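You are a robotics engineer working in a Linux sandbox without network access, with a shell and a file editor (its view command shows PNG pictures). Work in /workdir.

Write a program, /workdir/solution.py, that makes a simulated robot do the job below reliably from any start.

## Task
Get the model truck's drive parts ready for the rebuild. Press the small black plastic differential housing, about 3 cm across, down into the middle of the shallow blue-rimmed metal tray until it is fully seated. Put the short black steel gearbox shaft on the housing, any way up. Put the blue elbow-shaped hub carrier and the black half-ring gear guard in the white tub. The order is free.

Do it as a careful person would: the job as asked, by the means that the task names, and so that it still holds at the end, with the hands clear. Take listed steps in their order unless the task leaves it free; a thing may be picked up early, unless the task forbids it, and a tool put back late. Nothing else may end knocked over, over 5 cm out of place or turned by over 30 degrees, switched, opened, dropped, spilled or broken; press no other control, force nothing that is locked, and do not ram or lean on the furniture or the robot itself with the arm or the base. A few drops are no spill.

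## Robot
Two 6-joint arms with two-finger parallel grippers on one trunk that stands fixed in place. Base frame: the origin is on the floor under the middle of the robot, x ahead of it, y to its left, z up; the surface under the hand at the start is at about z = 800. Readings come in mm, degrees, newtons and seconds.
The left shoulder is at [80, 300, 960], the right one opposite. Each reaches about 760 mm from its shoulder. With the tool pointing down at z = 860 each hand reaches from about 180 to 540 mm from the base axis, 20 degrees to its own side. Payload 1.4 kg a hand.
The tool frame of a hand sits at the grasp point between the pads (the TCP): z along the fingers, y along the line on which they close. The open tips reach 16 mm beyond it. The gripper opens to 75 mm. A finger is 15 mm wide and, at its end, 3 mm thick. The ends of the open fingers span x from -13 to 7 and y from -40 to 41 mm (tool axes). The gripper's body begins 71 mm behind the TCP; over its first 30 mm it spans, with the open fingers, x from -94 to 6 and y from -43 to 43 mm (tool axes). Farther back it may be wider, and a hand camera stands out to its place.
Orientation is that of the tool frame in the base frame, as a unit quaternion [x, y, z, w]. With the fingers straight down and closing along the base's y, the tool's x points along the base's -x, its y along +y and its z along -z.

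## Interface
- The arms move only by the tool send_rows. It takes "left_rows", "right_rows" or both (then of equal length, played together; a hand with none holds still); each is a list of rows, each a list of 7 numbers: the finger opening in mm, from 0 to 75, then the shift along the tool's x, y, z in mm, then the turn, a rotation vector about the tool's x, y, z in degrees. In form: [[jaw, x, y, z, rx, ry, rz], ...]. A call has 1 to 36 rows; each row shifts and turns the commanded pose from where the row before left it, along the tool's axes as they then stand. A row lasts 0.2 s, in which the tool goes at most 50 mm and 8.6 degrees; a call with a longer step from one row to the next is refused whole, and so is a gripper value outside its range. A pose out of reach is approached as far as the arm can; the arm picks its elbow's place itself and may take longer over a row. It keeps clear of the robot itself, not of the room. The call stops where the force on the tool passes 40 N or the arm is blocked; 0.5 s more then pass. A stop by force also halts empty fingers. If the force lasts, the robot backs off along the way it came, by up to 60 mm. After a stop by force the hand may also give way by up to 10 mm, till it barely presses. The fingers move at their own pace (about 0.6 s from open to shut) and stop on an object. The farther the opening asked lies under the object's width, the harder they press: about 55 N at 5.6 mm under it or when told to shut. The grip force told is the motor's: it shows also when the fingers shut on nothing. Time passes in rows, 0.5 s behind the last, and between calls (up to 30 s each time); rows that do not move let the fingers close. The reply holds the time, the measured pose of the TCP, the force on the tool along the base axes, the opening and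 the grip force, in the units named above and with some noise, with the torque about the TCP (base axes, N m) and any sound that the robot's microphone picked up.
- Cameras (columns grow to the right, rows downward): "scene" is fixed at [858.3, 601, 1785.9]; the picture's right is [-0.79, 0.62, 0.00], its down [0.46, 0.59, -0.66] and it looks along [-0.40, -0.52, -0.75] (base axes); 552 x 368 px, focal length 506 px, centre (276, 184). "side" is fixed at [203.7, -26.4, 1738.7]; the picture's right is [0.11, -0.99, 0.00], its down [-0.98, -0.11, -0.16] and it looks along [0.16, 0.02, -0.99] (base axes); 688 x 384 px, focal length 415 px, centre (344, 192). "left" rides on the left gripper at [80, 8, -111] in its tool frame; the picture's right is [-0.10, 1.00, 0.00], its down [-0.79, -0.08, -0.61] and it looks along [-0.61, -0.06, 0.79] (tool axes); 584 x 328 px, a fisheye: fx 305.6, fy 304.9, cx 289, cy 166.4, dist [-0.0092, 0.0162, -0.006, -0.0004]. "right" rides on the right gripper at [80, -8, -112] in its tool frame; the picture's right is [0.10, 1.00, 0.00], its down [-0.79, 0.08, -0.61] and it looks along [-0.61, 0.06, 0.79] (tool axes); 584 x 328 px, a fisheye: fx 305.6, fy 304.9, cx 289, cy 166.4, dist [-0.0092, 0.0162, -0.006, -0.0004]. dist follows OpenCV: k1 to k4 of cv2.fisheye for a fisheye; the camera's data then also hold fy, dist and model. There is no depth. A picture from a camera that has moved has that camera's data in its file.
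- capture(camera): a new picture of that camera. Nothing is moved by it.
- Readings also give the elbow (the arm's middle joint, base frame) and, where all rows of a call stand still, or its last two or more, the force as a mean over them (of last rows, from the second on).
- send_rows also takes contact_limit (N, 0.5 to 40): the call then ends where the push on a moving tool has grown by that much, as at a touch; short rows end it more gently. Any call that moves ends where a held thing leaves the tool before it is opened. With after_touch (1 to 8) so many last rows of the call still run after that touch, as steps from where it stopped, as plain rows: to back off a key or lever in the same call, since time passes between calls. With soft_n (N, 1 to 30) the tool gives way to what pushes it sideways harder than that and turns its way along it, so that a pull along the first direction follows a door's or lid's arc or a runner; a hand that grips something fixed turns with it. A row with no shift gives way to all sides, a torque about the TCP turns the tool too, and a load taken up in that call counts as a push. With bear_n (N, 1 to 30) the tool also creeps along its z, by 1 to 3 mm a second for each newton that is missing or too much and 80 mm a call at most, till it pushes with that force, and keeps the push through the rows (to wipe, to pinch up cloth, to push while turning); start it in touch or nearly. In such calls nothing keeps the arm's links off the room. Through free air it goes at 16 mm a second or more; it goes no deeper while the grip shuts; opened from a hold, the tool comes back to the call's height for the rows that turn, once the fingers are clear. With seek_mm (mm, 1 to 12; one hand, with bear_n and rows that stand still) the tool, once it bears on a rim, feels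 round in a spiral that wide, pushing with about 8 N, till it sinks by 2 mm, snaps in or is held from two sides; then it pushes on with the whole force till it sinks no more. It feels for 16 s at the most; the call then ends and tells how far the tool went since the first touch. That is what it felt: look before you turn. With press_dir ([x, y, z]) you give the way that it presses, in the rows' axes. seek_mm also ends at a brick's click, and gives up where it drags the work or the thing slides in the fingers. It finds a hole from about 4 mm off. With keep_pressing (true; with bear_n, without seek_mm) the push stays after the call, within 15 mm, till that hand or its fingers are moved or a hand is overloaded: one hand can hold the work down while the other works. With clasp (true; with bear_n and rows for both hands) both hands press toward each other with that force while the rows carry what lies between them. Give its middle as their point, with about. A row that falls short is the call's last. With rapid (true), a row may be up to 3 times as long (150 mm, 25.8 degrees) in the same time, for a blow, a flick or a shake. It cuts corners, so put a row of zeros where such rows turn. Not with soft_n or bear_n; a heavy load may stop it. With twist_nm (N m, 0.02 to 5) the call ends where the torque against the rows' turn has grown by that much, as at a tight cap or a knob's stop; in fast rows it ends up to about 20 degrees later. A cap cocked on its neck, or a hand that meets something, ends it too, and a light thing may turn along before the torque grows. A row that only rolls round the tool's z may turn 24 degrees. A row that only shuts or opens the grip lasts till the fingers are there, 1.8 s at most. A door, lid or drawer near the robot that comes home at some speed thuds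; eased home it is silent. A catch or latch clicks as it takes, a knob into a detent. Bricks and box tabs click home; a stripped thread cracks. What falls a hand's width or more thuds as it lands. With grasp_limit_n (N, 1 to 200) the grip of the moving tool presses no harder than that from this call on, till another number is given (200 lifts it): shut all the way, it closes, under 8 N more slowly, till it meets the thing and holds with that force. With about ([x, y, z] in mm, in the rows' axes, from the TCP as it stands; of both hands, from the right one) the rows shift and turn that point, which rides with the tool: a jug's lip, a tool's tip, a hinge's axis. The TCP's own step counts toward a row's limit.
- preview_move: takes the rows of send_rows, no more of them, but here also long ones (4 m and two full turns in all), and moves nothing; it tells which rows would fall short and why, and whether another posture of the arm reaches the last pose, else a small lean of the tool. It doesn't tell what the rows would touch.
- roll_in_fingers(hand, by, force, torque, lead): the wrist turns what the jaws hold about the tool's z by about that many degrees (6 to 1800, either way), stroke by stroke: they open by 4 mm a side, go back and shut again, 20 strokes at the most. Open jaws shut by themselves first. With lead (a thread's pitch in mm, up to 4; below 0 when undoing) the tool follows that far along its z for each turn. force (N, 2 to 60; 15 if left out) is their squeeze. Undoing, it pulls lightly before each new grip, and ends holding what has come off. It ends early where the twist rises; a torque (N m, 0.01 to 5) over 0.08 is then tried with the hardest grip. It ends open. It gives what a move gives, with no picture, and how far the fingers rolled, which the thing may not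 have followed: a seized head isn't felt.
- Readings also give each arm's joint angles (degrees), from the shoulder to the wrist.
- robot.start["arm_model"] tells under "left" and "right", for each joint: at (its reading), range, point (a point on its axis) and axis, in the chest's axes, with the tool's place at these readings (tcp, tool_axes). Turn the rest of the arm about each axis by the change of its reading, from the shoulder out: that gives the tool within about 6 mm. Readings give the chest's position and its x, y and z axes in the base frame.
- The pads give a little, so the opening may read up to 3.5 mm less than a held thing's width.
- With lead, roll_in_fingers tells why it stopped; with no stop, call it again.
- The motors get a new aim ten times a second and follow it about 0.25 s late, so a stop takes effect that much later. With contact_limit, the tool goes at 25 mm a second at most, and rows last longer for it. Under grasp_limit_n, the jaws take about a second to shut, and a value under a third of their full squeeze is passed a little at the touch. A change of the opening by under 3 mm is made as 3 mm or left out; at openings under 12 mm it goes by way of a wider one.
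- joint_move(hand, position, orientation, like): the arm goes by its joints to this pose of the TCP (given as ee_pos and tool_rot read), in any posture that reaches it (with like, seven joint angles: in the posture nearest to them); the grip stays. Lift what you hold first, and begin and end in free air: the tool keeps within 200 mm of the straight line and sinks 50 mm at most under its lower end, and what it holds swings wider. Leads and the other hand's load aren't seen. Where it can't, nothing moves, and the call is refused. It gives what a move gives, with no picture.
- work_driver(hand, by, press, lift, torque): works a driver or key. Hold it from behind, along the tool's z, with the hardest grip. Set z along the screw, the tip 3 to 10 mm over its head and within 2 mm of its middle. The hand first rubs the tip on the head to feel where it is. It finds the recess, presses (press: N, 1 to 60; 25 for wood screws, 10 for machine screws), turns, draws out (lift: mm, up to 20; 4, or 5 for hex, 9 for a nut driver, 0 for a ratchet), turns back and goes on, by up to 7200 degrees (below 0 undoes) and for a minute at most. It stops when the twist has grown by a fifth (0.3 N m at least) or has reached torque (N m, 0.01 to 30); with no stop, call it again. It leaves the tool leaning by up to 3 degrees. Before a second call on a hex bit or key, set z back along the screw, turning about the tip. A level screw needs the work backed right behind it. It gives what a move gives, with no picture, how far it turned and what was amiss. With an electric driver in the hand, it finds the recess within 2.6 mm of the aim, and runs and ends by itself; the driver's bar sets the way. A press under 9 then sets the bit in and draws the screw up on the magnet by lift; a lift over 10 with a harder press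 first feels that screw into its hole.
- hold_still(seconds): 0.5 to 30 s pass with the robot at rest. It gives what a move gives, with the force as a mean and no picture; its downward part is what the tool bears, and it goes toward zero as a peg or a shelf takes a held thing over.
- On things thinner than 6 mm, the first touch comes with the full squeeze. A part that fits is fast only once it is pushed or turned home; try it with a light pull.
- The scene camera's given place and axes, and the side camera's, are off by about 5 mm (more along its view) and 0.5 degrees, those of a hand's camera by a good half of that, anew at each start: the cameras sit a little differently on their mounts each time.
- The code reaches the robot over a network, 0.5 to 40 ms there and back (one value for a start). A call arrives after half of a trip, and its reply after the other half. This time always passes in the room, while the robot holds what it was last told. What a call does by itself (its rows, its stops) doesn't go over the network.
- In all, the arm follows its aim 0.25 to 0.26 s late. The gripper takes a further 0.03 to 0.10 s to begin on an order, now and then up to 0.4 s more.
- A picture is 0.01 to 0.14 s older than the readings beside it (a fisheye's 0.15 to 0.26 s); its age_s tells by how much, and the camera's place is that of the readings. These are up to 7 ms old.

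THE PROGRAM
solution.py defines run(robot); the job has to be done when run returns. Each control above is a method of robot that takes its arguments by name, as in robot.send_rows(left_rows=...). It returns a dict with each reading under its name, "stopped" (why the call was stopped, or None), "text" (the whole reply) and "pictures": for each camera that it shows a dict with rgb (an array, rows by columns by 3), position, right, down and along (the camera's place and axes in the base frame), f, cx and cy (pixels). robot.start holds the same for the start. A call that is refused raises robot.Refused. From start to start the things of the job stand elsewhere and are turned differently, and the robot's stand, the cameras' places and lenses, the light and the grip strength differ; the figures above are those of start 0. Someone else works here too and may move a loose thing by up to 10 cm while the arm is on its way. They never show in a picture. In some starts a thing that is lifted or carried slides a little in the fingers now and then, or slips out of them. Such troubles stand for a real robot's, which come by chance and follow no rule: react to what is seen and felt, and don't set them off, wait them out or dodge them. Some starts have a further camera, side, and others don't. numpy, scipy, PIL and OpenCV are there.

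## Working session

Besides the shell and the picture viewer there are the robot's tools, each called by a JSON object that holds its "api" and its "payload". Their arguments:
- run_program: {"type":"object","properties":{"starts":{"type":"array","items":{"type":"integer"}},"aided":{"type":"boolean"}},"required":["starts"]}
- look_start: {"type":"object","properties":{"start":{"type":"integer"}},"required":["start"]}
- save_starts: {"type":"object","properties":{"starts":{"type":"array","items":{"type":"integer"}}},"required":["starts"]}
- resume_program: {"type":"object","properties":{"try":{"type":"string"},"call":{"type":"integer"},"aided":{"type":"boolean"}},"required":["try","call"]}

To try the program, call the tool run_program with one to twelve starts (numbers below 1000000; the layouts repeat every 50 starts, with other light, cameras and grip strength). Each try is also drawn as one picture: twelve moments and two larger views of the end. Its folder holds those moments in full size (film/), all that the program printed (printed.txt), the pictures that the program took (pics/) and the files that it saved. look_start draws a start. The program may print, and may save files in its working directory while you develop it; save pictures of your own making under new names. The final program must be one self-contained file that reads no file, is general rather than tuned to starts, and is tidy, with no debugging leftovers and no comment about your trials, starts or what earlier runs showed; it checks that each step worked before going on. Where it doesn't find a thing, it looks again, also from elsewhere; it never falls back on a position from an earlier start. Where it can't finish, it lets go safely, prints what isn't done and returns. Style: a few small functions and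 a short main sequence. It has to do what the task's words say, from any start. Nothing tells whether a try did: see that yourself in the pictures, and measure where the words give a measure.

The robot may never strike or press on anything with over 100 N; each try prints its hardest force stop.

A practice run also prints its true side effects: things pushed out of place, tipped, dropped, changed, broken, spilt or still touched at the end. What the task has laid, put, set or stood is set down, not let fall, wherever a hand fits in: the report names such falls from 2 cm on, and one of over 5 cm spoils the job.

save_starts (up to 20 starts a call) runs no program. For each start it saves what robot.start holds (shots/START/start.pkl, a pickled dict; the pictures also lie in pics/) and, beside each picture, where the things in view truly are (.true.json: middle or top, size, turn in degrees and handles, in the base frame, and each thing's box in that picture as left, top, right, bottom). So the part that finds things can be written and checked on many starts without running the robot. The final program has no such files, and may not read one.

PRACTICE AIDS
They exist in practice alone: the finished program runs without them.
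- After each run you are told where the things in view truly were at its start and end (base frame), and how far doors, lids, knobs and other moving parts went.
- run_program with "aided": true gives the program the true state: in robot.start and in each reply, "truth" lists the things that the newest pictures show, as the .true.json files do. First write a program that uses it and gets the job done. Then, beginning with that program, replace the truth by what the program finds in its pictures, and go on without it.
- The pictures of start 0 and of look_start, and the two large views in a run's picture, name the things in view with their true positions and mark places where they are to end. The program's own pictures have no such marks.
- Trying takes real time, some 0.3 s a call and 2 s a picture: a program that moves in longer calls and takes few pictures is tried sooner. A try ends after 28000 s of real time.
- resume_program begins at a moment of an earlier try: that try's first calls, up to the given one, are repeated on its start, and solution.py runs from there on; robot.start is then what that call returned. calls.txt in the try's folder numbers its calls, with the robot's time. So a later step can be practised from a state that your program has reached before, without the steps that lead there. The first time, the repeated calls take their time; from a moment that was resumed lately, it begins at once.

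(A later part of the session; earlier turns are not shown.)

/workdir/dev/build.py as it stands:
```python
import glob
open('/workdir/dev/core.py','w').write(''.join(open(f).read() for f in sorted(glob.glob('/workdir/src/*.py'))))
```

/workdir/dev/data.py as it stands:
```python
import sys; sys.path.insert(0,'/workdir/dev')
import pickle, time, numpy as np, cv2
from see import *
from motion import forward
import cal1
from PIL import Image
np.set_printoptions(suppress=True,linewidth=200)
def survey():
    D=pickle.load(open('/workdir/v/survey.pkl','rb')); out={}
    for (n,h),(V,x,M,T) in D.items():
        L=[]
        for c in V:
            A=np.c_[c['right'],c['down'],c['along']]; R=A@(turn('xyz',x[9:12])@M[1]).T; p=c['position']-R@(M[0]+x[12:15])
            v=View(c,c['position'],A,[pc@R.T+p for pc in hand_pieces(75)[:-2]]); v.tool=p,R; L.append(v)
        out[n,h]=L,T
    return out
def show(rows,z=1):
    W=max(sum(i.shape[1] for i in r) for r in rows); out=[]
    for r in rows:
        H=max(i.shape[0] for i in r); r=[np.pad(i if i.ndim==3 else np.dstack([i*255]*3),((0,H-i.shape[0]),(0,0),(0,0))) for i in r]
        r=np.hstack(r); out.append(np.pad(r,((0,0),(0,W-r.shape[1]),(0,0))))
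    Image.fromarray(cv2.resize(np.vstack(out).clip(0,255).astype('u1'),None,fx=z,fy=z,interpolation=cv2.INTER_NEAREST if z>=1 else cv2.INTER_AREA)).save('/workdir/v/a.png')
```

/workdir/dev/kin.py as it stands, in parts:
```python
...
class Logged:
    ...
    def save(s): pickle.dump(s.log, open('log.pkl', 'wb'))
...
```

```bash
cd /workdir && cat src/d_plan.py; cat dev/wrap.py; cat dev/brief.py
```

```text
# ---------------------------------------------------------------- planning

def grasps(*rows):
    """Rows of the fingertips' x, y, z and heading in the thing's frame and its width there, each also turned round."""
    return np.array([(x, y, z, heading + flip, width) for x, y, z, heading, width in rows for flip in (0, 180)], float)


GRASPS = {'carrier': grasps((-3, 1, 8, 0, 31), (-7, 13, 8, 90, 24)),
          'guard': grasps(*[(*arc(19.6, 4.5, -5.7, [angle])[0], 13, angle + 90, 4) for angle in range(20, 200, 40)]),
          'housing': np.array([(4, 1.5, 4.5, 0, 14.3), (0, 1.5, 4.5, 180, 14.3)]),
          'shaft': grasps((-8, 0, 5, 0, 8.8))}
BASES = {'carrier': 'tub', 'guard': 'tub', 'housing': 'tray', 'shaft': 'housing'}
TILTS = np.array([0, 10, 20, 27, 34, 40, 45, 49])
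ROLLING_TILTS = np.r_[-26, -18, -10, TILTS]
PLAY_TO_TAKE, PLAY_TO_LEAVE, HOVER = 16, 8, 70
Load = namedtuple('Load', 'name pose tilt width')


def grasps_for(name, tumble):
    """A thing's usual grasps, or if it has tumbled, grasps across its middle; the housing's ends let it be rolled."""
    if not len(tumble):
        return GRASPS[name]
    if name == 'shaft':
        return grasps(*[(2, aside, 4, 0, 0) for aside in (-4, 0, 4)])
    points, rows = np.vstack(placed(OUTLINES[name], np.r_[0, 0, 0, 0, tumble])), []
    for heading in (0, 90) if name == 'housing' else range(0, 180, 15):
        low, high = np.percentile(points @ turn(Z, heading), [0, 100], axis=0)
        rows.append((*turn(Z, heading) @ (low + high) / 2 - 2 * UP, heading, high[Y] - low[Y]))
    return grasps(*sorted(rows, key=lambda row: row[4])[:5])


def clearance(stances, opening, points):
    """How far the hand stays from the points, and its camera from the table, at each stance."""
    gaps = []
    for chunk in np.array_split(stances, len(stances) // 200 + 1):
        p, R = pointing(chunk)
        v = np.moveaxis((points - p[:, None]) @ R, -1, 0)
        back, thick = (np.interp(v[Z], FINGER[:, 0], column) for column in FINGER.T[1:])
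        beyond = [[np.maximum(0.7 * (back - v[X]), v[X] - 6), 0.9 * (np.abs(v[Y]) - opening / 2 - thick), np.abs(v[Z] + 26) - 42]]
        beyond += [[np.maximum(low[i] - v[i], v[i] - high[i]) for i in range(3)] for low, high in BOXES]
        beyond = np.array(beyond, np.float32)
        gap = np.linalg.norm(np.maximum(beyond, 0), axis=1) + np.minimum(beyond.max(1), 0)
        gaps.append(np.minimum(gap.min((0, 2), initial=50), (p + R @ CAMERA_CHIN)[:, Z] - TABLE))
    return np.concatenate(gaps)


def stances_for(poses, grasp, tilts):
    tips = compose(np.atleast_2d(poses), grasp[:4])
    return np.c_[np.repeat(tips, np.size(tilts), 0), np.tile(tilts, len(tips))]


def effort(scene, arm, name, poses, holds, tilts, play):
    """What it costs the arm to hold the thing at each pose, by each grasp, at each tilt; infinite where it can't."""
    points, costs = scene.obstacles(name), []
    points = points[distance(points, poses) < 60 + 2 * (points[:, 2] - TABLE)]
    for grasp in holds:
        stances = stances_for(poses, grasp, tilts)
        margin = np.minimum(arm.margin(stances, grasp[4] + play), arm.margin(arm.raised(stances, HOVER)) + 3)
        gap = np.full(len(stances), -np.inf)
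        gap[margin > 0] = clearance(stances[margin > 0], grasp[4] + play, points)
        cost = 11 * np.exp(-np.maximum(margin, 0) / 7) + 12 * np.exp(-np.maximum(gap, -5) / 4) + (stances[:, 4] / 35) ** 2
        costs.append(np.where(gap > -5, cost, np.inf).reshape(len(poses), -1))
    return np.stack(costs, 1)


def effort_to_take(scene, arm, name, holds, tilts):
    failures = [[4 * scene.failures[arm.hand, *grasp]] for grasp in holds]
    return effort(scene, arm, name, scene.things[name][None], holds, tilts, PLAY_TO_TAKE) + failures


def is_hemmed_in(scene, name, limit=20):
    return all(effort_to_take(scene, arm, name, grasps_for(name, scene.tumble(name)), TILTS).min() > limit for arm in scene.arms)


def tub_places(scene, name):
    """Poses in the tub, best on its floor and beside what is already there, and a cost for each."""
    outline = edge_points(placed(OUTLINES[name], np.r_[0, 0, 0, 0, scene.tumble(name)])) * [1, 1, 0]
    poses = grid(range(-30, 31, 6), range(-30, 31, 6), [TUB_FLOOR], range(0, 360, 20))
    feet = poses[:, None, :3] + outline @ turn(Z, poses[:, 3]).transpose(0, 2, 1)
    inside = np.hypot(feet[..., 0], feet[..., 1]).max(1) < TUB_FLOOR_RADIUS - 2
    poses, feet = poses[inside], feet[inside]
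    costs = 2 * ramp(np.hypot(*feet.mean(1)[:, :2].T), 25, 0)
    for other, pose in scene.stowed.items():
        on_top = distance(feet, edge_points(placed(OUTLINES[other], pose))).min(1) < 2
        poses[on_top, 2] += 6
        costs = 3.0 * on_top
    drops = ((2, 0), (8, 1), (15, 3), (28, 15), (40, 30))
    return np.vstack([poses + [0, 0, drop, 0] for drop, _ in drops]), np.concatenate([costs + cost for _, cost in drops])


def end_places(scene, name):
    """Poses in which the thing may end, relative to its base, and a cost for each."""
    if name == 'housing':
        return grid([0], [0], [TRAY_FLOOR], range(0, 360, 10)), 0
    return (SHAFT_SEAT[None], 0) if name == 'shaft' else tub_places(scene, name)


def free_places(scene, name):
    """Poses on bare table, well away from other things, from which the thing can be taken anew."""
    spots = grid(range(280, 480, 20), range(-160, 161, 20), [TABLE], [0])
    room = distance(spots, scene.obstacles(name))
    spots = spots[np.argsort(np.hypot(spots[:, 0] - 380, spots[:, 1]) / 8 - np.minimum(room, 70))[:4]]
    return (spots[:, None] + grid([0], [0], [0], range(0, 360, 15))).reshape(-1, 4)


def cheapest(options, name):
    cost, *choice = min(options, key=lambda option: option[0])
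    TRACE('plan', name, cost, *choice)
    if np.isinf(cost):
        raise DeadEnd(f'the {name} cannot be brought to the {BASES[name]}')
    return choice


def plan(scene, name, aside_only=False):
    """The arm, grasp and tilt for the thing's next move, and its base and place: where it ends, or on the table on the way."""
    base, spots, options = BASES[name], free_places(scene, name), []
    ends, penalty = end_places(scene, name)

    def reach(arm, holds, tilts):
        aside = effort(scene, arm, name, spots, holds, tilts, PLAY_TO_TAKE)
        if aside_only:
            return aside + np.inf, aside
        home = effort(scene, arm, name, compose(scene.things[base], ends), holds, tilts, PLAY_TO_LEAVE)
        return home + np.reshape(penalty, (-1, 1, 1)), aside

    usual = grasps_for(name, scene.tumble(name))
    tables = {arm: reach(arm, usual, TILTS) for arm in scene.arms}
    onward = np.min([(aside + (0 if aside_only else home.min(0))).min((1, 2)) for home, aside in tables.values()], 0)
    onward += 3 * (1 + scene.detours[name])
    for arm in [arm for arm in scene.arms if arm.load] or scene.arms:
        if arm.load:
            holds, tilts, taking = np.r_[relative(np.zeros(4), arm.load.pose), arm.load.width][None], [arm.load.tilt], 0
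            home, aside = reach(arm, holds, tilts)
        else:
            holds, tilts, taking, (home, aside) = usual, TILTS, effort_to_take(scene, arm, name, usual, TILTS), tables[arm]
        for target, places, costs in ((base, ends, home), (None, spots, aside + onward[:, None, None])):
            i, j, k = np.unravel_index((costs + taking).argmin(), costs.shape)
            options.append(((costs + taking).min(), arm, holds[j], tilts[k], target, places[i]))
    return cheapest(options, name)


def plan_rescue(scene, name):
    """The arm, grasp and tilt to take a tumbled thing with, and the tilt that sets it down as nearly upright as can be."""
    holds, spots, options = grasps_for(name, scene.tumble(name)), free_places(scene, name), []
    heading, tipping = np.radians(holds[:, 3, None, None]), ROLLING_TILTS - ROLLING_TILTS[:, None]
    off_upright = np.hypot(wrap(scene.tumble(name)[0] + np.sin(heading) * tipping), np.cos(heading) * tipping)
    for arm in scene.arms:
        taking = effort_to_take(scene, arm, name, holds, ROLLING_TILTS)[0]
        leaving = effort(scene, arm, name, spots, holds, ROLLING_TILTS, PLAY_TO_LEAVE).min(0)
        costs = taking[:, :, None] + leaving[:, None] + 0.3 * off_upright
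        j, k, m = np.unravel_index(costs.argmin(), costs.shape)
        options.append((costs.min(), arm, holds[j], ROLLING_TILTS[k], ROLLING_TILTS[m]))
    return cheapest(options, name)


def above(arm, spot):
    """A pose over a spot that faces away from the arm's shoulder."""
    x, y = spot[:2] - shoulder(arm.hand)[:2]
    return np.r_[spot[:2], TABLE + 105, np.degrees(np.arctan2(y, x))]


def vantage(arm, spot):
    """The stance from which the arm's camera looks down on a spot most steeply."""
    stances = np.array([[*compose(above(arm, spot), [-back, 0, 0, 0]), tilt]
                        for tilt, back in ((0, 13), (10, 32), (18, 50), (25, 70), (30, 90), (30, 120), (30, 150), (30, 200))])
    return stances[np.argmax(np.minimum(arm.margin(stances), 10))]


def overlook(arm, spot, side):
    """A stance with the hand turned to one side, which takes its camera as nearly over a spot as can be."""
    stances = compose(above(arm, spot), grid(range(0, -200, -10), [0], [0], [97 * side, 85 * side], [-8]))
    return stances[np.argmax(np.minimum(arm.margin(stances), 5))]
"""dev wrapper: logs, truth comparison"""
import sys; sys.path.insert(0,'/workdir/dev')
import build, core, pickle, time, traceback, numpy as np
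from kin import Logged
np.set_printoptions(suppress=True,linewidth=220,precision=1)
TN={'tub':('screw tub',0),'tray':('blue parts tray top',0),'carrier':('blue hub carrier',0),'guard':('gear guard',0),'housing':('differential housing',-45),'shaft':('gearbox shaft',-62)}
def truth(r):
    T={t['name']+(' top' if 'top' in t else ''):t for t in r.get('truth',[])}; out={}
    for k,(n,dy) in TN.items():
        if n in T: t=T[n]; P=t.get('centre',t.get('top')); out[k]=np.array([P[0],P[1],t['foot_top_z'][0] if 'centre' in t else P[2]-2,t['yaw']+dy,t.get('tilt',0)],float)
    if 'shaft' in out: out['shaft'][:4]=core.compose(out['shaft'][:4],[0,.75,0,0])
    return out
class Robot(Logged):
    def __init__(s,r): super().__init__(r); s.T=truth(r.start); s.n=0; s.pics=0; s.last=r.start
    def __getattr__(s,n):
        f=Logged.__getattr__(s,n)
        def g(**k):
            r=f(**k); s.n+=1
            s.T.update(truth(r))
            if n=='capture': s.pics+=1
            else:
                s.last=r
                ex=[l for l in r['text'].split('\n') if not l.startswith(('t:','left','right','chest'))and l.strip()]
                if ex and (r['stopped'] or any(w in ' '.join(ex) for w in ('ound','lick','hud'))): print('  !',s.n,r['stopped'],' '.join(ex)[:200])
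            return r
        return g
def err(robot,name,p):
    if name not in robot.T or p is None: return ''
    t=robot.T[name]; e=p[:4]-t[:4]; e[3]=core.wrap(e[3]) if name!='tub' else 0
    return f'err {e} tilt {t[4]:.0f}'
def tracer(robot):
    def T(k,*a):
        tag=f'c{robot.n} p{robot.pics-1}'
        if k=='survey':
            sc=robot.scene=a[0]; print(tag,'survey',*[f'{n} {(p[:4]-robot.T[n][:4])[:2] if robot.T else p}' for n,p in sc.things.items()]); robot.note(kind='survey',things=dict(sc.things),clutter=sc.clutter)
        elif k=='calibrate': robot.note(kind='cal',errors=a[0])
        elif k=='search': print(tag,'search',a[0],'%.2f'%a[1],a[2],err(robot,a[0],a[2])) if robot.pics>24 or a[1]>.2 else None
        elif k=='plan': print(tag,'PLAN',a[0],round(a[1],1),a[2].hand,*a[3:])
        elif k=='refit':
            print(tag,' refit',a[0],'s %.2f'%a[3],err(robot,a[0],a[2])); robot.note(kind='refit',name=a[0],start=a[1],pose=a[2],truth=dict(robot.T),things=dict(robot.scene.things))
        elif k=='setback':
            if not isinstance(a[0],core.Setback): print('EXC',traceback.format_exc()[-700:])
        elif k=='land': print(tag,' land',np.array(a))
        elif k=='gripped': print(tag,' gripped b%.0f'%a[0].q[2],a[0].opening,np.array(a[3:]),inhand(robot,a[0],a[1],core.relative(np.zeros(4),a[2])-[a[3],0,a[4],0]))
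        elif k=='pressed': print(tag,' pressed %.0f'%a[1],robot.last[a[0].hand+'_force'])
        elif k=='lifted': robot.note(kind='lifted',load=tuple(a[0].load)); print(tag,' lifted',a[0].opening,inhand(robot,a[0],a[0].load.name,a[0].load.pose))
        elif k=='placed': robot.note(kind='placed',load=tuple(a[0].load),stance=a[0].stance()); print(tag,' placed b%.0f'%a[0].q[2],a[0].opening,inhand(robot,a[0],a[1],a[0].load.pose))
        elif k=='released' and robot.T:
            b=core.BASES[a[1]]; robot.note(kind='released',name=a[1],truth=dict(robot.T))
            print(tag,' released',a[1],'rel',core.relative(robot.T[a[1]][:4],robot.T[b][:4]),'tilt',robot.T[a[1]][4])
        elif k=='shaft': robot.note(kind='shaft',things=dict(robot.scene.things)); print(tag,' shaft seat %.2f beside %.2f'%a[:2],core.relative(a[2],robot.scene.things['tray'])[[0,1,3]],'true',core.relative(robot.T['shaft'][:4],robot.T['tray'][:4]) if robot.T else '')
        else: print(tag,' ',k,*a)
    return T
def inhand(robot,arm,name,pose):
    if name not in robot.T: return ''
    e=core.relative(robot.T[name][:4],arm.stance()[:4])-pose[:4]; e[3]=core.wrap(e[3]); return f'{e} tilt {robot.T[name][4]:.0f}'
def run(robot,main=None):
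    sys.stdout=open('trace.txt','w',buffering=1); robot=Robot(robot); core.TRACE=tracer(robot); t0=time.time()
    try: (main or core.run)(robot)
    except Exception: traceback.print_exc(file=sys.stdout)
    finally: robot.save(); print('calls',robot.n,'pics',robot.pics,'t',robot.last['t'],'real %.0f'%(time.time()-t0))
import sys,glob,re
for d in sorted(sum([glob.glob(f'/workdir/runs/{a}*') for a in sys.argv[1:]],[])):
    out=d.split('/')[-1]+':'
    for l in open(d+'/trace.txt'):
        l=re.sub(r'\s+',' ',l).strip().replace('[ ','[').replace(' ]',']').replace('. ',' ').replace('.]',']'); m=re.match(r'(c\d+) p\d+ (.*)',l)
        if not m:
            if l.startswith('calls'): out+=' t'+l.split()[5].split('.')[0]
            elif l.startswith('!'):
                if 'held thing left' not in l: out+=' <'+l[:70]+'>'
            elif 'is in its place' not in l: out+=' <'+l[:120]+'>'
            continue
        c,l=m.groups(); w=l.split()
        if w[0]=='refit' and float(w[3])>.45: out+=f' BAD({c} {w[1]} {w[3]})'
        elif w[0]=='PLAN':
            t=re.search(r'\] (\d+) (\w+) \[(.*)\]',l)
            if not t: out+=' RESCUE'
        elif w[0]=='gripped': out+=' | '+w[1]
        elif w[0]=='placed': out+='>'+w[1]
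        elif w[0]=='pressed': out+=' P'+w[1]
        elif w[0]=='released':
            v=[float(x) for x in re.search(r'\[(.*)\]',l)[1].split()]; out+=' '+w[1][0]
            if w[1] in('housing','shaft'): out+='(%.1f,%.1f,%.0f)'%tuple(v[:3]) if abs(v[0])+abs(v[1])<60 else '-'
        elif w[0]=='shaft': out+=' seat'+w[2]
        elif w[:2]==['in','tub']: out+=' %.0f'%float(w[3]) if float(w[3])<150 else ''
    print(out)
```

{"api": "run_program", "payload": {"starts": [56,50,29,36], "aided": true}}

```text
start 56: the program ran to its end; ended at 523 s after 184 calls; force stops 0; side effects: hub carrier was dropped, not set down; gear guard was dropped, not set down; blue hub carrier was let fall 9 cm into its place; gear guard was let fall 9 cm into its place; picture: runs/054_start56/film.png
truly, at the start (base frame, mm): differential housing middle [448.0, 55.0, 806.0], turned -152.0 degrees; blue parts tray top [590.0, 63.0, 802.0], turned -157.0 degrees; gearbox shaft middle [372.0, -107.0, 805.0], turned 164.0 degrees; blue hub carrier middle [400.0, -39.0, 808.0], turned 12.0 degrees; screw tub middle [578.0, -78.0, 834.0], turned -98.0 degrees; gear guard middle [600.0, 175.0, 810.0], turned -147.0 degrees; swollen battery pack middle [575.0, -250.0, 815.0], turned -85.0 degrees; 8 mm socket screw middle [565.0, 374.0, 804.0], turned -90.0 degrees; wire offcut middle [580.0, 315.0, 804.0], turned -90.0 degrees; wire offcut middle [620.0, 296.0, 804.0], turned -90.0 degrees; outer pack socket middle [626.0, 358.0, 806.0], turned -16.0 degrees; black battery lead middle [643.0, 436.0, 852.0]; balance plug middle [608.0, 488.0, 847.0], turned -90.0 degrees; red battery lead middle [649.0, 434.0, 853.0]; open tin of tip tinner middle [695.0,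 -265.0, 805.0], turned -90.0 degrees; slanted shim middle [675.0, 410.0, 804.0], turned -108.0 degrees
truly, at the end (base frame, mm): differential housing middle [448.0, 55.0, 806.0], turned -152.0 degrees; blue parts tray top [590.0, 63.0, 802.0], turned -157.0 degrees; gearbox shaft middle [372.0, -107.0, 805.0], turned 164.0 degrees; blue hub carrier middle [580.0, -95.0, 818.0], turned -122.0 degrees; screw tub middle [574.0, -87.0, 834.0], turned -95.0 degrees; gear guard middle [549.0, -79.0, 813.0], turned 114.0 degrees; wire offcut middle [580.0, 315.0, 804.0], turned -90.0 degrees; swollen battery pack middle [575.0, -250.0, 815.0], turned -85.0 degrees; balance plug middle [608.0, 488.0, 847.0], turned -90.0 degrees; wire offcut middle [562.0, 561.0, 804.0], turned -90.0 degrees; outer pack socket middle [626.0, 358.0, 806.0], turned -16.0 degrees; black battery lead middle [643.0, 436.0, 852.0]; wire offcut middle [620.0, 296.0, 804.0], turned -90.0 degrees; red battery lead middle [649.0, 434.0, 853.0]; black power lead middle [644.0, 534.0, 873.0]; red power lead middle [649.0, 527.0, 877.0]
truly, parts that move: front right wheel hub turns from 0 (shut) to 360 (open) degrees: 0 at the start, 0 to 0 on the way, 0 at the end; steering wheel turns from -35 (shut) to 35 (open) degrees: -0 at the start, -0 to -0 on the way, -0 at the end; transmitter power switch slides from 0 (shut) to 8 (open) mm: 0 at the start, 0 to 0 on the way, 0 at the end; throttle trigger slides from 0 (shut) to 12 (open) mm: -0 at the start, -0 to -0 on the way, -0 at the end; outer battery door turns from 0 (shut) to 90 (open) degrees: 90 at the start, 90 to 90 on the way, 90 at the end

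start 50: the program ran to its end; ended at 446 s after 154 calls; force stops 0; side effects: hub carrier was dropped, not set down; gear guard was dropped, not set down; blue hub carrier was let fall 9 cm into its place; gear guard was let fall 8 cm into its place; picture: runs/054_start50/film.png
truly, at the start (base frame, mm): differential housing middle [308.0, 60.0, 806.0], turned -121.0 degrees; blue parts tray top [520.0, 27.0, 802.0], turned -20.0 degrees; gearbox shaft middle [403.0, 73.0, 805.0], turned 139.0 degrees; blue hub carrier middle [429.0, -18.0, 808.0], turned -157.0 degrees; screw tub middle [581.0, -79.0, 834.0], turned 176.0 degrees; gear guard middle [534.0, 135.0, 810.0], turned 102.0 degrees; 8 mm socket screw middle [565.0, 324.0, 804.0], turned -90.0 degrees; swollen battery pack middle [575.0, -300.0, 815.0], turned -85.0 degrees; wire offcut middle [580.0, 265.0, 804.0], turned -90.0 degrees; outer pack socket middle [626.0, 308.0, 806.0], turned -16.0 degrees; wire offcut middle [620.0, 246.0, 804.0], turned -90.0 degrees; black battery lead middle [643.0, 386.0, 852.0]; red battery lead middle [649.0, 384.0, 853.0]; wire offcut middle [562.0, 511.0, 804.0], turned -90.0 degrees; slanted shim middle [675.0, 360.0, 804.0], turned -108.0 degrees; wide wedge shim middle [681.0, 343.0, 804.0], turned -90.0 degrees
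truly, at the end (base frame, mm): differential housing middle [308.0, 60.0, 806.0], turned -121.0 degrees; blue parts tray top [520.0, 27.0, 802.0], turned -20.0 degrees; gearbox shaft middle [403.0, 73.0, 805.0], turned 139.0 degrees; blue hub carrier middle [585.0, -53.0, 812.0], turned 168.0 degrees; screw tub middle [578.0, -79.0, 834.0], turned 168.0 degrees; gear guard middle [577.0, -97.0, 813.0], turned -76.0 degrees; 8 mm socket screw middle [565.0, 324.0, 804.0], turned -90.0 degrees; swollen battery pack middle [575.0, -300.0, 815.0], turned -85.0 degrees; wire offcut middle [580.0, 265.0, 804.0], turned -90.0 degrees; black battery lead middle [643.0, 386.0, 852.0]; red battery lead middle [649.0, 384.0, 853.0]; black power lead middle [644.0, 484.0, 873.0]; red power lead middle [649.0, 477.0, 877.0]; outer pack socket middle [626.0, 308.0, 806.0], turned -16.0 degrees; outer battery door middle [616.0, 557.0, 818.0], turned to 90.0 degrees (shut 0.0, open 90.0); red power lead middle [657.0, 506.0, 884.0]
truly, parts that move: front right wheel hub turns from 0 (shut) to 360 (open) degrees: 0 at the start, 0 to 0 on the way, 0 at the end; steering wheel turns from -35 (shut) to 35 (open) degrees: -0 at the start, -0 to -0 on the way, -0 at the end; transmitter power switch slides from 0 (shut) to 8 (open) mm: 0 at the start, 0 to 0 on the way, 0 at the end; throttle trigger slides from 0 (shut) to 12 (open) mm: -0 at the start, -0 to -0 on the way, -0 at the end; outer battery door turns from 0 (shut) to 90 (open) degrees: 90 at the start, 90 to 90 on the way, 90 at the end; front outer door latch turns from 0 (shut) to 90 (open) degrees: 0 at the start, 0 to 0 on the way, 0 at the end

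start 29: the program ran to its end; ended at 434 s after 150 calls; force stops 0; side effects: hub carrier was dropped, not set down; gear guard was dropped, not set down; blue hub carrier was let fall 9 cm into its place; gear guard was let fall 9 cm into its place; picture: runs/054_start29/film.png
truly, at the start (base frame, mm): differential housing middle [346.0, 71.0, 806.0], turned 176.0 degrees; blue parts tray top [542.0, 35.0, 802.0], turned 75.0 degrees; gearbox shaft middle [363.0, -56.0, 805.0], turned -135.0 degrees; blue hub carrier middle [233.0, 35.0, 808.0], turned -23.0 degrees; screw tub middle [483.0, -122.0, 834.0], turned -104.0 degrees; gear guard middle [546.0, 127.0, 810.0], turned 41.0 degrees; swollen battery pack middle [525.0, -300.0, 815.0], turned -85.0 degrees; 8 mm socket screw middle [515.0, 324.0, 804.0], turned -90.0 degrees; wire offcut middle [530.0, 265.0, 804.0], turned -90.0 degrees; outer pack socket middle [576.0, 308.0, 806.0], turned -16.0 degrees; wire offcut middle [570.0, 246.0, 804.0], turned -90.0 degrees; black battery lead middle [593.0, 386.0, 852.0]; red battery lead middle [599.0, 384.0, 853.0]; slanted shim middle [625.0, 360.0, 804.0], turned -108.0 degrees; wire offcut middle [512.0, 511.0, 804.0], turned -90.0 degrees; wide wedge shim middle [631.0, 343.0, 804.0], turned -90.0 degrees
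truly, at the end (base frame, mm): differential housing middle [346.0, 71.0, 806.0], turned 176.0 degrees; blue parts tray top [542.0, 35.0, 802.0], turned 75.0 degrees; gearbox shaft middle [363.0, -56.0, 805.0], turned -135.0 degrees; blue hub carrier middle [492.0, -153.0, 812.0], turned -5.0 degrees; screw tub middle [485.0, -125.0, 834.0], turned -103.0 degrees; gear guard middle [464.0, -118.0, 813.0], turned 112.0 degrees; swollen battery pack middle [525.0, -300.0, 815.0], turned -85.0 degrees; black battery lead middle [593.0, 386.0, 852.0]; red battery lead middle [599.0, 384.0, 853.0]; red power lead middle [599.0, 477.0, 877.0]; outer pack socket middle [576.0, 308.0, 806.0], turned -16.0 degrees; red power lead middle [607.0, 506.0, 884.0]; outer battery door middle [566.0, 557.0, 818.0], turned to 90.0 degrees (shut 0.0, open 90.0); wire offcut middle [570.0, 246.0, 804.0], turned -90.0 degrees; yellow motor lead middle [602.0, 547.0, 883.0]; yellow motor lead middle [595.0, 562.0, 886.0]
truly, parts that move: front right wheel hub turns from 0 (shut) to 360 (open) degrees: 0 at the start, 0 to 0 on the way, 0 at the end; steering wheel turns from -35 (shut) to 35 (open) degrees: -0 at the start, -0 to -0 on the way, -0 at the end; transmitter power switch slides from 0 (shut) to 8 (open) mm: 0 at the start, 0 to 0 on the way, 0 at the end; outer battery door turns from 0 (shut) to 90 (open) degrees: 90 at the start, 90 to 90 on the way, 90 at the end; throttle trigger slides from 0 (shut) to 12 (open) mm: -0 at the start, -0 to -0 on the way, -0 at the end; front outer door latch turns from 0 (shut) to 90 (open) degrees: 0 at the start, 0 to 0 on the way, 0 at the end

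start 36: the program ran to its end; ended at 382 s after 134 calls; force stops 0; side effects: hub carrier was dropped, not set down; gear guard was dropped, not set down; blue hub carrier was let fall 9 cm into its place; gear guard was let fall 7 cm into its place; picture: runs/054_start36/film.png
truly, at the start (base frame, mm): differential housing middle [314.0, 72.0, 806.0], turned 145.0 degrees; blue parts tray top [534.0, 55.0, 802.0], turned 116.0 degrees; gearbox shaft middle [298.0, -39.0, 805.0], turned -10.0 degrees; blue hub carrier middle [417.0, 26.0, 808.0], turned -29.0 degrees; screw tub middle [493.0, -81.0, 834.0], turned -106.0 degrees; gear guard middle [461.0, 162.0, 810.0], turned -28.0 degrees; 8 mm socket screw middle [515.0, 324.0, 804.0], turned -90.0 degrees; swollen battery pack middle [525.0, -300.0, 815.0], turned -85.0 degrees; wire offcut middle [530.0, 265.0, 804.0], turned -90.0 degrees; front right wheel hub middle [517.0, 409.0, 854.0], turned to 0.0 degrees (shut 0.0, open 360.0); outer pack socket middle [576.0, 308.0, 806.0], turned -16.0 degrees; wire offcut middle [570.0, 246.0, 804.0], turned -90.0 degrees; black battery lead middle [593.0, 386.0, 852.0]; red battery lead middle [599.0, 384.0, 853.0]; slanted shim middle [625.0, 360.0, 804.0], turned -108.0 degrees; wire offcut middle [512.0, 511.0, 804.0], turned -90.0 degrees
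truly, at the end (base frame, mm): differential housing middle [314.0, 72.0, 806.0], turned 145.0 degrees; blue parts tray top [534.0, 55.0, 802.0], turned 116.0 degrees; gearbox shaft middle [298.0, -39.0, 805.0], turned -10.0 degrees; blue hub carrier middle [521.0, -68.0, 812.0], turned -89.0 degrees; screw tub middle [492.0, -82.0, 834.0], turned -106.0 degrees; gear guard middle [491.0, -100.0, 813.0], turned -35.0 degrees; front right wheel hub middle [517.0, 409.0, 854.0], turned to 0.0 degrees (shut 0.0, open 360.0); swollen battery pack middle [525.0, -300.0, 815.0], turned -85.0 degrees; black battery lead middle [593.0, 386.0, 852.0]; red battery lead middle [599.0, 384.0, 853.0]; black power lead middle [594.0, 484.0, 873.0]; red power lead middle [599.0, 477.0, 877.0]; front outer door latch middle [592.0, 497.0, 869.0], turned to 0.0 degrees (shut 0.0, open 90.0); outer pack socket middle [576.0, 308.0, 806.0], turned -16.0 degrees; red power lead middle [607.0, 506.0, 884.0]; black power lead middle [603.0, 516.0, 876.0]
truly, parts that move: front right wheel hub turns from 0 (shut) to 360 (open) degrees: 0 at the start, 0 to 0 on the way, 0 at the end; steering wheel turns from -35 (shut) to 35 (open) degrees: -0 at the start, -0 to -0 on the way, -0 at the end; transmitter power switch slides from 0 (shut) to 8 (open) mm: 0 at the start, 0 to 0 on the way, 0 at the end; front outer door latch turns from 0 (shut) to 90 (open) degrees: 0 at the start, 0 to 0 on the way, 0 at the end; outer battery door turns from 0 (shut) to 90 (open) degrees: 90 at the start, 90 to 90 on the way, 90 at the end; throttle trigger slides from 0 (shut) to 12 (open) mm: -0 at the start, -0 to -0 on the way, -0 at the end
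```

```bash
cd /workdir && ls runs | tail -5 && for s in 56 50; do echo == $s; grep -v "refit\| land" runs/054_start$s/trace.txt | cut -c1-220; done
```

```text
053_start63
054_start29
054_start36
054_start50
054_start56
== 56
c50 p23 survey tub [-0.7 -0. ] tray [-1.1  0.1] carrier [-0.6 -1.3] guard [-1.   0.8] housing [-1.4  0.2] shaft [-0.8 -1.2]
c50 p23 PLAN guard 7.1 left [ 22.9   1.   13.  110.    4. ] 27 None [340.  40. 800. 165.]
c60 p25  gripped b44 4.4 [1.1 0.1] [ 4.  -1.   0.2  0.3] tilt 3
c62 p26  lifted 4.4 [ 3.8 -1.5 -1.5  0.2] tilt 3
c62 p26 PLAN guard 6.4 left [ 22.6   2.   13.1 110.    4.4] 27 None [340.  40. 800. 165.]
c70 p26  placed b103 4.4 [ 3.9  0.1 -4.5 -0.1] tilt 1
c72 p26  released guard rel [ -78.3 -247.3    0.   -96. ] tilt 0.0
c72 p26 PLAN guard 2.7 right [-15.1  -5.7  13.  270.    4. ] 27 tub [-12.  12.   6. 120.]
c81 p28  gripped b82 3.1 [-0.5  0.4] [ 0.9 -2.2 -0.5 -3.2] tilt 0
c83 p29  lifted 3.1 [ 0.4 -2.2 -0.8 -4. ] tilt 0
c83 p29 PLAN guard 2.1 right [-15.1  -5.2  13.4 -90.    4. ] 27 tub [-12.  12.   6. 120.]
FAULT dropped guard
c96 p32   in tub guard 2267.6873
c96 p32 search guard 0.14 [573.2 -82.7 804.  105.4] err [-0.8  0.3 -0.  -2.6] tilt 0
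c96 p32 PLAN guard 13.9 right [-15.1  -5.7  13.  270.    4. ] 27 tub [-12.  12.   6. 120.]
c104 p33  gripped b37 4.0 [ 3.6 -2.8] [ 5.1 -1.2  0.  -0.4] tilt 0
c106 p34  lifted 4.0 [ 3.6 -1.  -1.7 -0.4] tilt 0
c106 p34 PLAN guard 2.1 right [-15.1  -9.3  10.2 -90.    4. ] 27 tub [-18.   6.   6. 120.]
c113 p36  placed b39 4.0 [ 5.4 -1.5 -0.9 -1. ] tilt 1
c116 p36  released guard rel [  -8.5  -11.3    4.  -154. ] tilt 0.0
c124 p38   in tub guard 2110.6018
c124 p38 PLAN carrier 5.8 right [-7. 13.  8. 90. 24.] 34 tub [ 12.   0.  12. 300.]
c133 p40  gripped b83 25.5 [-0.4 -1. ] [ 1.4 -1.5  0.   0.6] tilt 0
c135 p41  lifted 25.5 [ 1.8 -0.7 -0.2  0.5] tilt 0
c135 p41 PLAN carrier 5.0 right [-7.  12.6  7.  90.  25.5] 34 tub [ 12.   0.  12. 300.]
FAULT dropped carrier
c148 p44   in tub carrier 1951.8445
c148 p44 search carrier 0.29 [ 596.2 -102.3  804.   569.8  -95.1   38.5] err [ -2.8  -8.3  11.  -11.2] tilt 90
c148 p44 PLAN carrier 26.3 right [ -6.6  -8.4  14.4 165.   27.3] 27 tub [  0. -18.  18. 240.]
c157 p45  gripped b22 19.8 [-5.7 -9. ] [  2.8   8.1 -11.    2.7] tilt 89
c159 p46  lifted 19.8 [  3.1   9.2 -13.    2.5] tilt 89
c159 p46 PLAN carrier 9.5 right [ -1.1  -9.8   5.4 165.   27.3] 27 tub [ -6. -12.  25. 200.]
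the tub is not where it was
c165 p49 search tub 0.16 [580.6 -93.2 800.   16.1] err [ 0.6 -1.2  0.   0. ] tilt 0
c165 p49 PLAN carrier 9.2 right [ -1.1  -9.8   5.4 165.   27.3] 27 tub [ -6. -12.  25. 200.]
c172 p51  placed b41 19.6 [  5.5   7.8 -11.   -7.5] tilt 90
c175 p51  released carrier rel [  7.4   6.7  -7.  -27. ] tilt 90.0
c183 p53   in tub carrier 2100.4546
The guard is in its place.
The carrier is in its place.
calls 184 pics 54 t 523.1 real 796
== 50
c50 p23 survey tub [-0.9 -0.8] tray [-1.  -0.9] carrier [-1.9  0.4] guard [-0.1 -1.1] housing [-1.  -0.4] shaft [-0.6 -0.5]
c50 p23 PLAN guard 5.4 left [-10.5   6.9  13.  230.    4. ] 20 None [320. -20. 800.  15.]
c59 p25  gripped b60 4.8 [ 1.6 -2.1] [ 4.7  1.2 -0.4 -4.6] tilt 1
c61 p26  lifted 4.8 [ 4.4  0.5 -1.8 -4.7] tilt 1
c61 p26 PLAN guard 5.0 left [ -11.5    5.7   10.9 -130.     4.8] 20 None [320. -20. 800.  15.]
c69 p26  placed b86 4.4 [ 5.3  1.8 -4.7 -4.6] tilt 3
c71 p26  released guard rel [ 266.2  -36.5    0.  -165. ] tilt 0.0
c71 p26 PLAN guard 1.6 right [-15.1  -5.7  13.  450.    4. ] 27 tub [ 18. -12.   6. 280.]
c80 p28  gripped b107 4.8 [ 0.1 -2. ] [ 0.9 -0.2 -1.7  4.9] tilt 3
c82 p29  lifted 4.8 [ 0.9  0.5 -2.9  5. ] tilt 4
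c82 p29 PLAN guard 1.0 right [-15.1  -5.6  11.   90.    4.8] 27 tub [ 18. -12.   6. 280.]
  ! 86 None heard: thud
FAULT dropped guard
c95 p32   in tub guard 3245.7183
c95 p32 search guard 0.18 [598.5 -79.  804.  650.2   2.9 -13.5] err [-3.5 -0.   0.  -4.8] tilt 0
c95 p32 PLAN guard 32.3 right [-1.5 -4.8 13.  45.  46. ] 27 tub [ 18.   6.  12. 320.]
c108 p33  gripped b19 19.1 [ 1.3 -6.9] [  0.2 -10.3  -0.    0.1] tilt 0
  ! 109 stopped in row 12 (right hand): the held thing left the tool; the commanded pose is now the measured one stopped in row 12 (right hand): the held thing left the tool; the commanded pose is now the measured one
right arm: the guard has slipped out
c118 p35   in tub guard 2623.4258
c118 p35 search guard 0.15 [581.5 -89.4 804.  648.2  -7.1  -6.1] err [-0.5 -0.4  0.   0.2] tilt 0
c118 p35 PLAN carrier 8.2 right [ -7.  13.   8. 270.  24.] 27 tub [ 24. -12.  18.  80.]
the carrier is not where it was
c130 p39 search carrier 0.12 [445.   79.6 800.  550.8] err [-3.  -0.4 -0.   0.8] tilt 0
c130 p39 PLAN carrier 8.9 right [ -3.   1.   8. 180.  31.] 27 tub [ -6.   0.  25. 200.]
c138 p41  gripped b53 30.2 [-1.6 -2.4] [-0.7  0.3  0.9  0.9] tilt 0
c140 p42  lifted 30.2 [-0.8 -0.4 -0.6  1.7] tilt 0
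c140 p42 PLAN carrier 9.1 right [  -1.4    1.     5.6 -180.    31. ] 27 tub [  6. -12.  25. 160.]
FAULT dropped carrier
c153 p45   in tub carrier 2296.4846
c153 p45 search carrier 0.30 None 
The guard is in its place.
The carrier is in its place.
calls 154 pics 46 t 445.9 real 642
```

```bash
cd /workdir && for s in 29 36; do echo == $s; grep -v "refit\| land" runs/054_start$s/trace.txt | cut -c1-200 | sed -n 2,60p; done; ls runs/054_start56 runs/047* runs/048* | head -60
```

```text
== 29
c50 p23 PLAN guard 4.7 left [-15.1  -5.7  13.  270.    4. ] 34 tub [12. 12.  6. 40.]
c59 p25  gripped b71 3.6 [-0.7 -0.6] [ 0.4  0.3  0.4 -1.7] tilt 1
c61 p26  lifted 3.6 [-0.8  0.1 -0.  -1.9] tilt 1
c61 p26 PLAN guard 3.9 left [-15.1  -5.   12.4 -90.    4. ] 34 tub [12. 12.  6. 40.]
  ! 65 None heard: thud
FAULT dropped guard
c74 p29   in tub guard 4682.3984
c74 p29 search guard 0.26 [ 473.2 -108.8  804.   405. ] err [-1.8 -0.8  0.   4. ] tilt 0
c74 p29 PLAN guard 3.3 right [-15.1  -5.7  13.  270.    4. ] 10 tub [-18.  12.   6. 100.]
c80 p30  gripped b65 3.1 [-0.3  0.2] [ 2.3 -0.2 -0.  -3.7] tilt 0
c82 p31  lifted 3.1 [ 0.9 -1.1 -0.7 -3.7] tilt 1
c82 p31 PLAN guard 0.5 right [-15.1  -5.4  13.2 -90.    4. ] 10 tub [-18.  12.   6. 100.]
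c89 p33  placed b61 3.1 [ 1.8 -0.7 -0.  -3.8] tilt 1
c92 p33  released guard rel [  -0.   -20.6    4.  -144. ] tilt 0.0
c99 p35   in tub guard 4913.92
c99 p35 PLAN carrier 6.4 right [-3.  1.  8.  0. 31.] 0 tub [  6. -18.  12. 100.]
the carrier is not where it was
c109 p39 search carrier 0.13 [276.2 -35.6 800.  696.1] err [ 1.2 -0.6  0.  -1.9] tilt 0
c109 p39 PLAN carrier 7.1 left [ -7.  13.   8. 270.  24.] 20 None [420.  20. 800.  45.]
c118 p41  gripped b90 25.2 [ 0.5 -0. ] [-3.  -0.3 -0.4  2.9] tilt 0
c120 p42  lifted 25.2 [-3.  -0.1 -0.8  2.7] tilt 0
c120 p42 PLAN carrier 6.6 left [ -7.   12.5   8.  -90.   25.2] 20 None [420.  20. 800.  45.]
c124 p42  placed b77 25.2 [-1.3  2.   1.6  3. ] tilt 1
c126 p42  released carrier rel [-124.7  -95.     0.   152. ] tilt 0.0
c126 p42 PLAN carrier 3.3 right [-3.  1.  8.  0. 31.] 27 tub [18.  6. 12. 20.]
c135 p44  gripped b79 30.4 [-0.3 -0.8] [-1.5 -1.9  1.1  3. ] tilt 0
c137 p45  lifted 30.4 [-2.6 -1.3  0.2  3.8] tilt 1
c137 p45 PLAN carrier 2.7 right [-3.3  1.   7.2  0.  31. ] 27 tub [18. 12.  6. 40.]
FAULT dropped carrier
c149 p48   in tub carrier 2475.662
c149 p48 search carrier 0.24 [ 492.9 -142.3  804.   354.4  177.7    1.8] err [ 0.9 10.7  1.  -0.6] tilt 178
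The guard is in its place.
The carrier is in its place.
calls 150 pics 49 t 433.6 real 661
== 36
c50 p23 PLAN guard 2.7 right [-15.1  -5.7  13.  450.    4. ] 34 tub [ 18. -18.   6. 260.]
the guard is not where it was
c60 p27 search guard 0.08 [517.9 137.7 800.  329.3] err [-0.1  0.7  0.   0.3] tilt 0
c60 p27 PLAN guard 2.8 left [-10.5   6.9  13.  410.    4. ] 34 tub [  6. -18.   6. 280.]
c69 p29  gripped b84 5.7 [-0.6 -1.8] [ 0.3 -1.5 -0.2 -9.5] tilt 1
c71 p30  lifted 5.7 [-0.1 -0.2 -1.9 -8.3] tilt 1
c71 p30 PLAN guard 2.1 left [-10.9   6.4  11.2  50.    5.7] 34 tub [  6. -18.   6. 280.]
  ! 75 None heard: thud
FAULT dropped guard
c84 p33   in tub guard 5335.838
c84 p33 search guard 0.35 [480.4 -94.  804.  284.4] err [-0.6 -0.   0.   1.4] tilt 0
c84 p33 PLAN guard 3.1 right [-10.5   6.9  13.  410.    4. ] 10 tub [ -6. -18.   6. 320.]
c91 p34  gripped b47 5.7 [-0.7 -3.2] [ 3.2  0.  -0.   0.6] tilt 1
c93 p35  lifted 5.7 [ 2.1 -0.4 -1.   0.7] tilt 1
c93 p35 PLAN guard 1.6 right [-11.    6.3   9.8  50.    5.7] 10 tub [ -6. -18.   6. 320.]
c100 p37  placed b50 5.7 [ 2.6  0.1 -0.   0.3] tilt 2
c103 p37  released guard rel [17.3  5.   4.  71. ] tilt 0.0
c111 p39   in tub guard 5124.819
c111 p39 PLAN carrier 3.4 right [-3.  1.  8.  0. 31.] 27 tub [12. 18.  6. 60.]
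c119 p41  gripped b55 30.7 [-0.9 -1.6] [-1.   1.5  1.1  0.2] tilt 0
c121 p42  lifted 30.7 [-0.9  0.4  0.4  0.4] tilt 1
c121 p42 PLAN carrier 2.3 right [-3.9  1.   6.4  0.  31. ] 27 tub [12. 18.  6. 60.]
FAULT dropped carrier
c133 p45   in tub carrier 2312.2507
c133 p45 search carrier 0.30 None 
The guard is in its place.
The carrier is in its place.
calls 134 pics 46 t 382.4 real 604
runs/047_start25:
calls.txt
film
film.png
pics
printed.txt
solution.py
trace.txt

runs/048_start25:
calls.txt
film
film.png
pics
printed.txt
solution.py
trace.txt

runs/054_start56:
calls.txt
film
film.png
log.pkl
pics
printed.txt
solution.py
trace.txt
```

```bash
cd /workdir && cat dev/rep.py && ls runs/054_start50/pics | tail -4
python - <<'E'
from PIL import Image
import glob
ims=[]
for r,ns in (('50',(44,45)),('36',(44,45)),('29',(47,48))):
    fs=sorted(glob.glob(f'/workdir/runs/054_start{r}/pics/*.png'))
    print(r,len(fs),fs[-2:])
    ims+= [Image.open(f) for f in fs[-2:]]
W,H=ims[0].size
out=Image.new('RGB',(2*W,3*H))
for i,im in enumerate(ims): out.paste(im,((i%2)*W,(i//2)*H))
out.save('/workdir/v/tub054.png')
E
```

```text
"""replay a wrap log offline: views (with calibration as in the run), truth at each picture"""
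import sys; sys.path.insert(0,'/workdir/dev')
import build, core, pickle, time
from core import *
from wrap import truth
from data import show
np.set_printoptions(suppress=True,linewidth=220,precision=1)
core.TRACE=lambda *a:None
class R: Refused=KeyError
def replay(run,survey=True):
    L=pickle.load(open(f'/workdir/runs/{run}/log.pkl','rb')); r=R(); r.start=L[0][2]; arms={h:Arm(r,h) for h in SIDE}; V=[]; T=truth(r.start); notes=[]
    cal=[k['errors'] for n,k,_ in L if n=='note' and k['kind']=='cal']
    if cal:
        for a,e in zip(arms.values(),cal[-1]): a.correct(e)
    for n,k,rep in L:
        if n=='send_rows':
            for h,a in arms.items():
                if h+'_rows' in k: a.read(rep)
        if n=='capture' and k['camera'] in SIDE:
            h=k['camera']; T={**T,**truth(rep)}; v=View(arms[h],rep['pictures'][h]); v.T=T; v.stance=arms[h].stance(); v.tool=arms[h].pose(); v.opening=arms[h].opening; V.append(v)
        if n=='note': notes.append((len(V)-1,k))
    return arms,V,notes
def gam(im,g=.65): return (255*(im/255)**g)
def outline(v,pieces,im,z=1,col=(255,0,0),off=(0,0)):
    for pc in pieces:
        cv2.polylines(im,[cv2.convexHull((((v.pixels(pc)-off)+.5)*z-.5).round().astype(np.int32))],True,col,1)
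def crop(v,centre,r=40,size=240,draw=(),key=None):
    c=v.pixels(np.array(centre,float)); h=int(r*305/np.linalg.norm(centre-v.at)); x0,y0=(c-h).astype(int)
    src=gam(v.picture['rgb']).astype('u1') if key is None else (np.dstack([key]*3)*255).astype('u1')
    z=size/(2*h); im=cv2.warpAffine(src,np.array([[z,0,(-x0+.5)*z-.5],[0,z,(-y0+.5)*z-.5]]),(size,size),flags=cv2.INTER_CUBIC)
    for pcs,col in draw: outline(v,pcs,im,z,col,(x0,y0))
    return im
182_right.json
182_right.png
187_right.json
187_right.png
50 50 ['/workdir/runs/054_start50/pics/182_right.png', '/workdir/runs/054_start50/pics/187_right.png']
36 50 ['/workdir/runs/054_start36/pics/157_right.png', '/workdir/runs/054_start36/pics/162_right.png']
29 53 ['/workdir/runs/054_start29/pics/176_right.png', '/workdir/runs/054_start29/pics/181_right.png']
```

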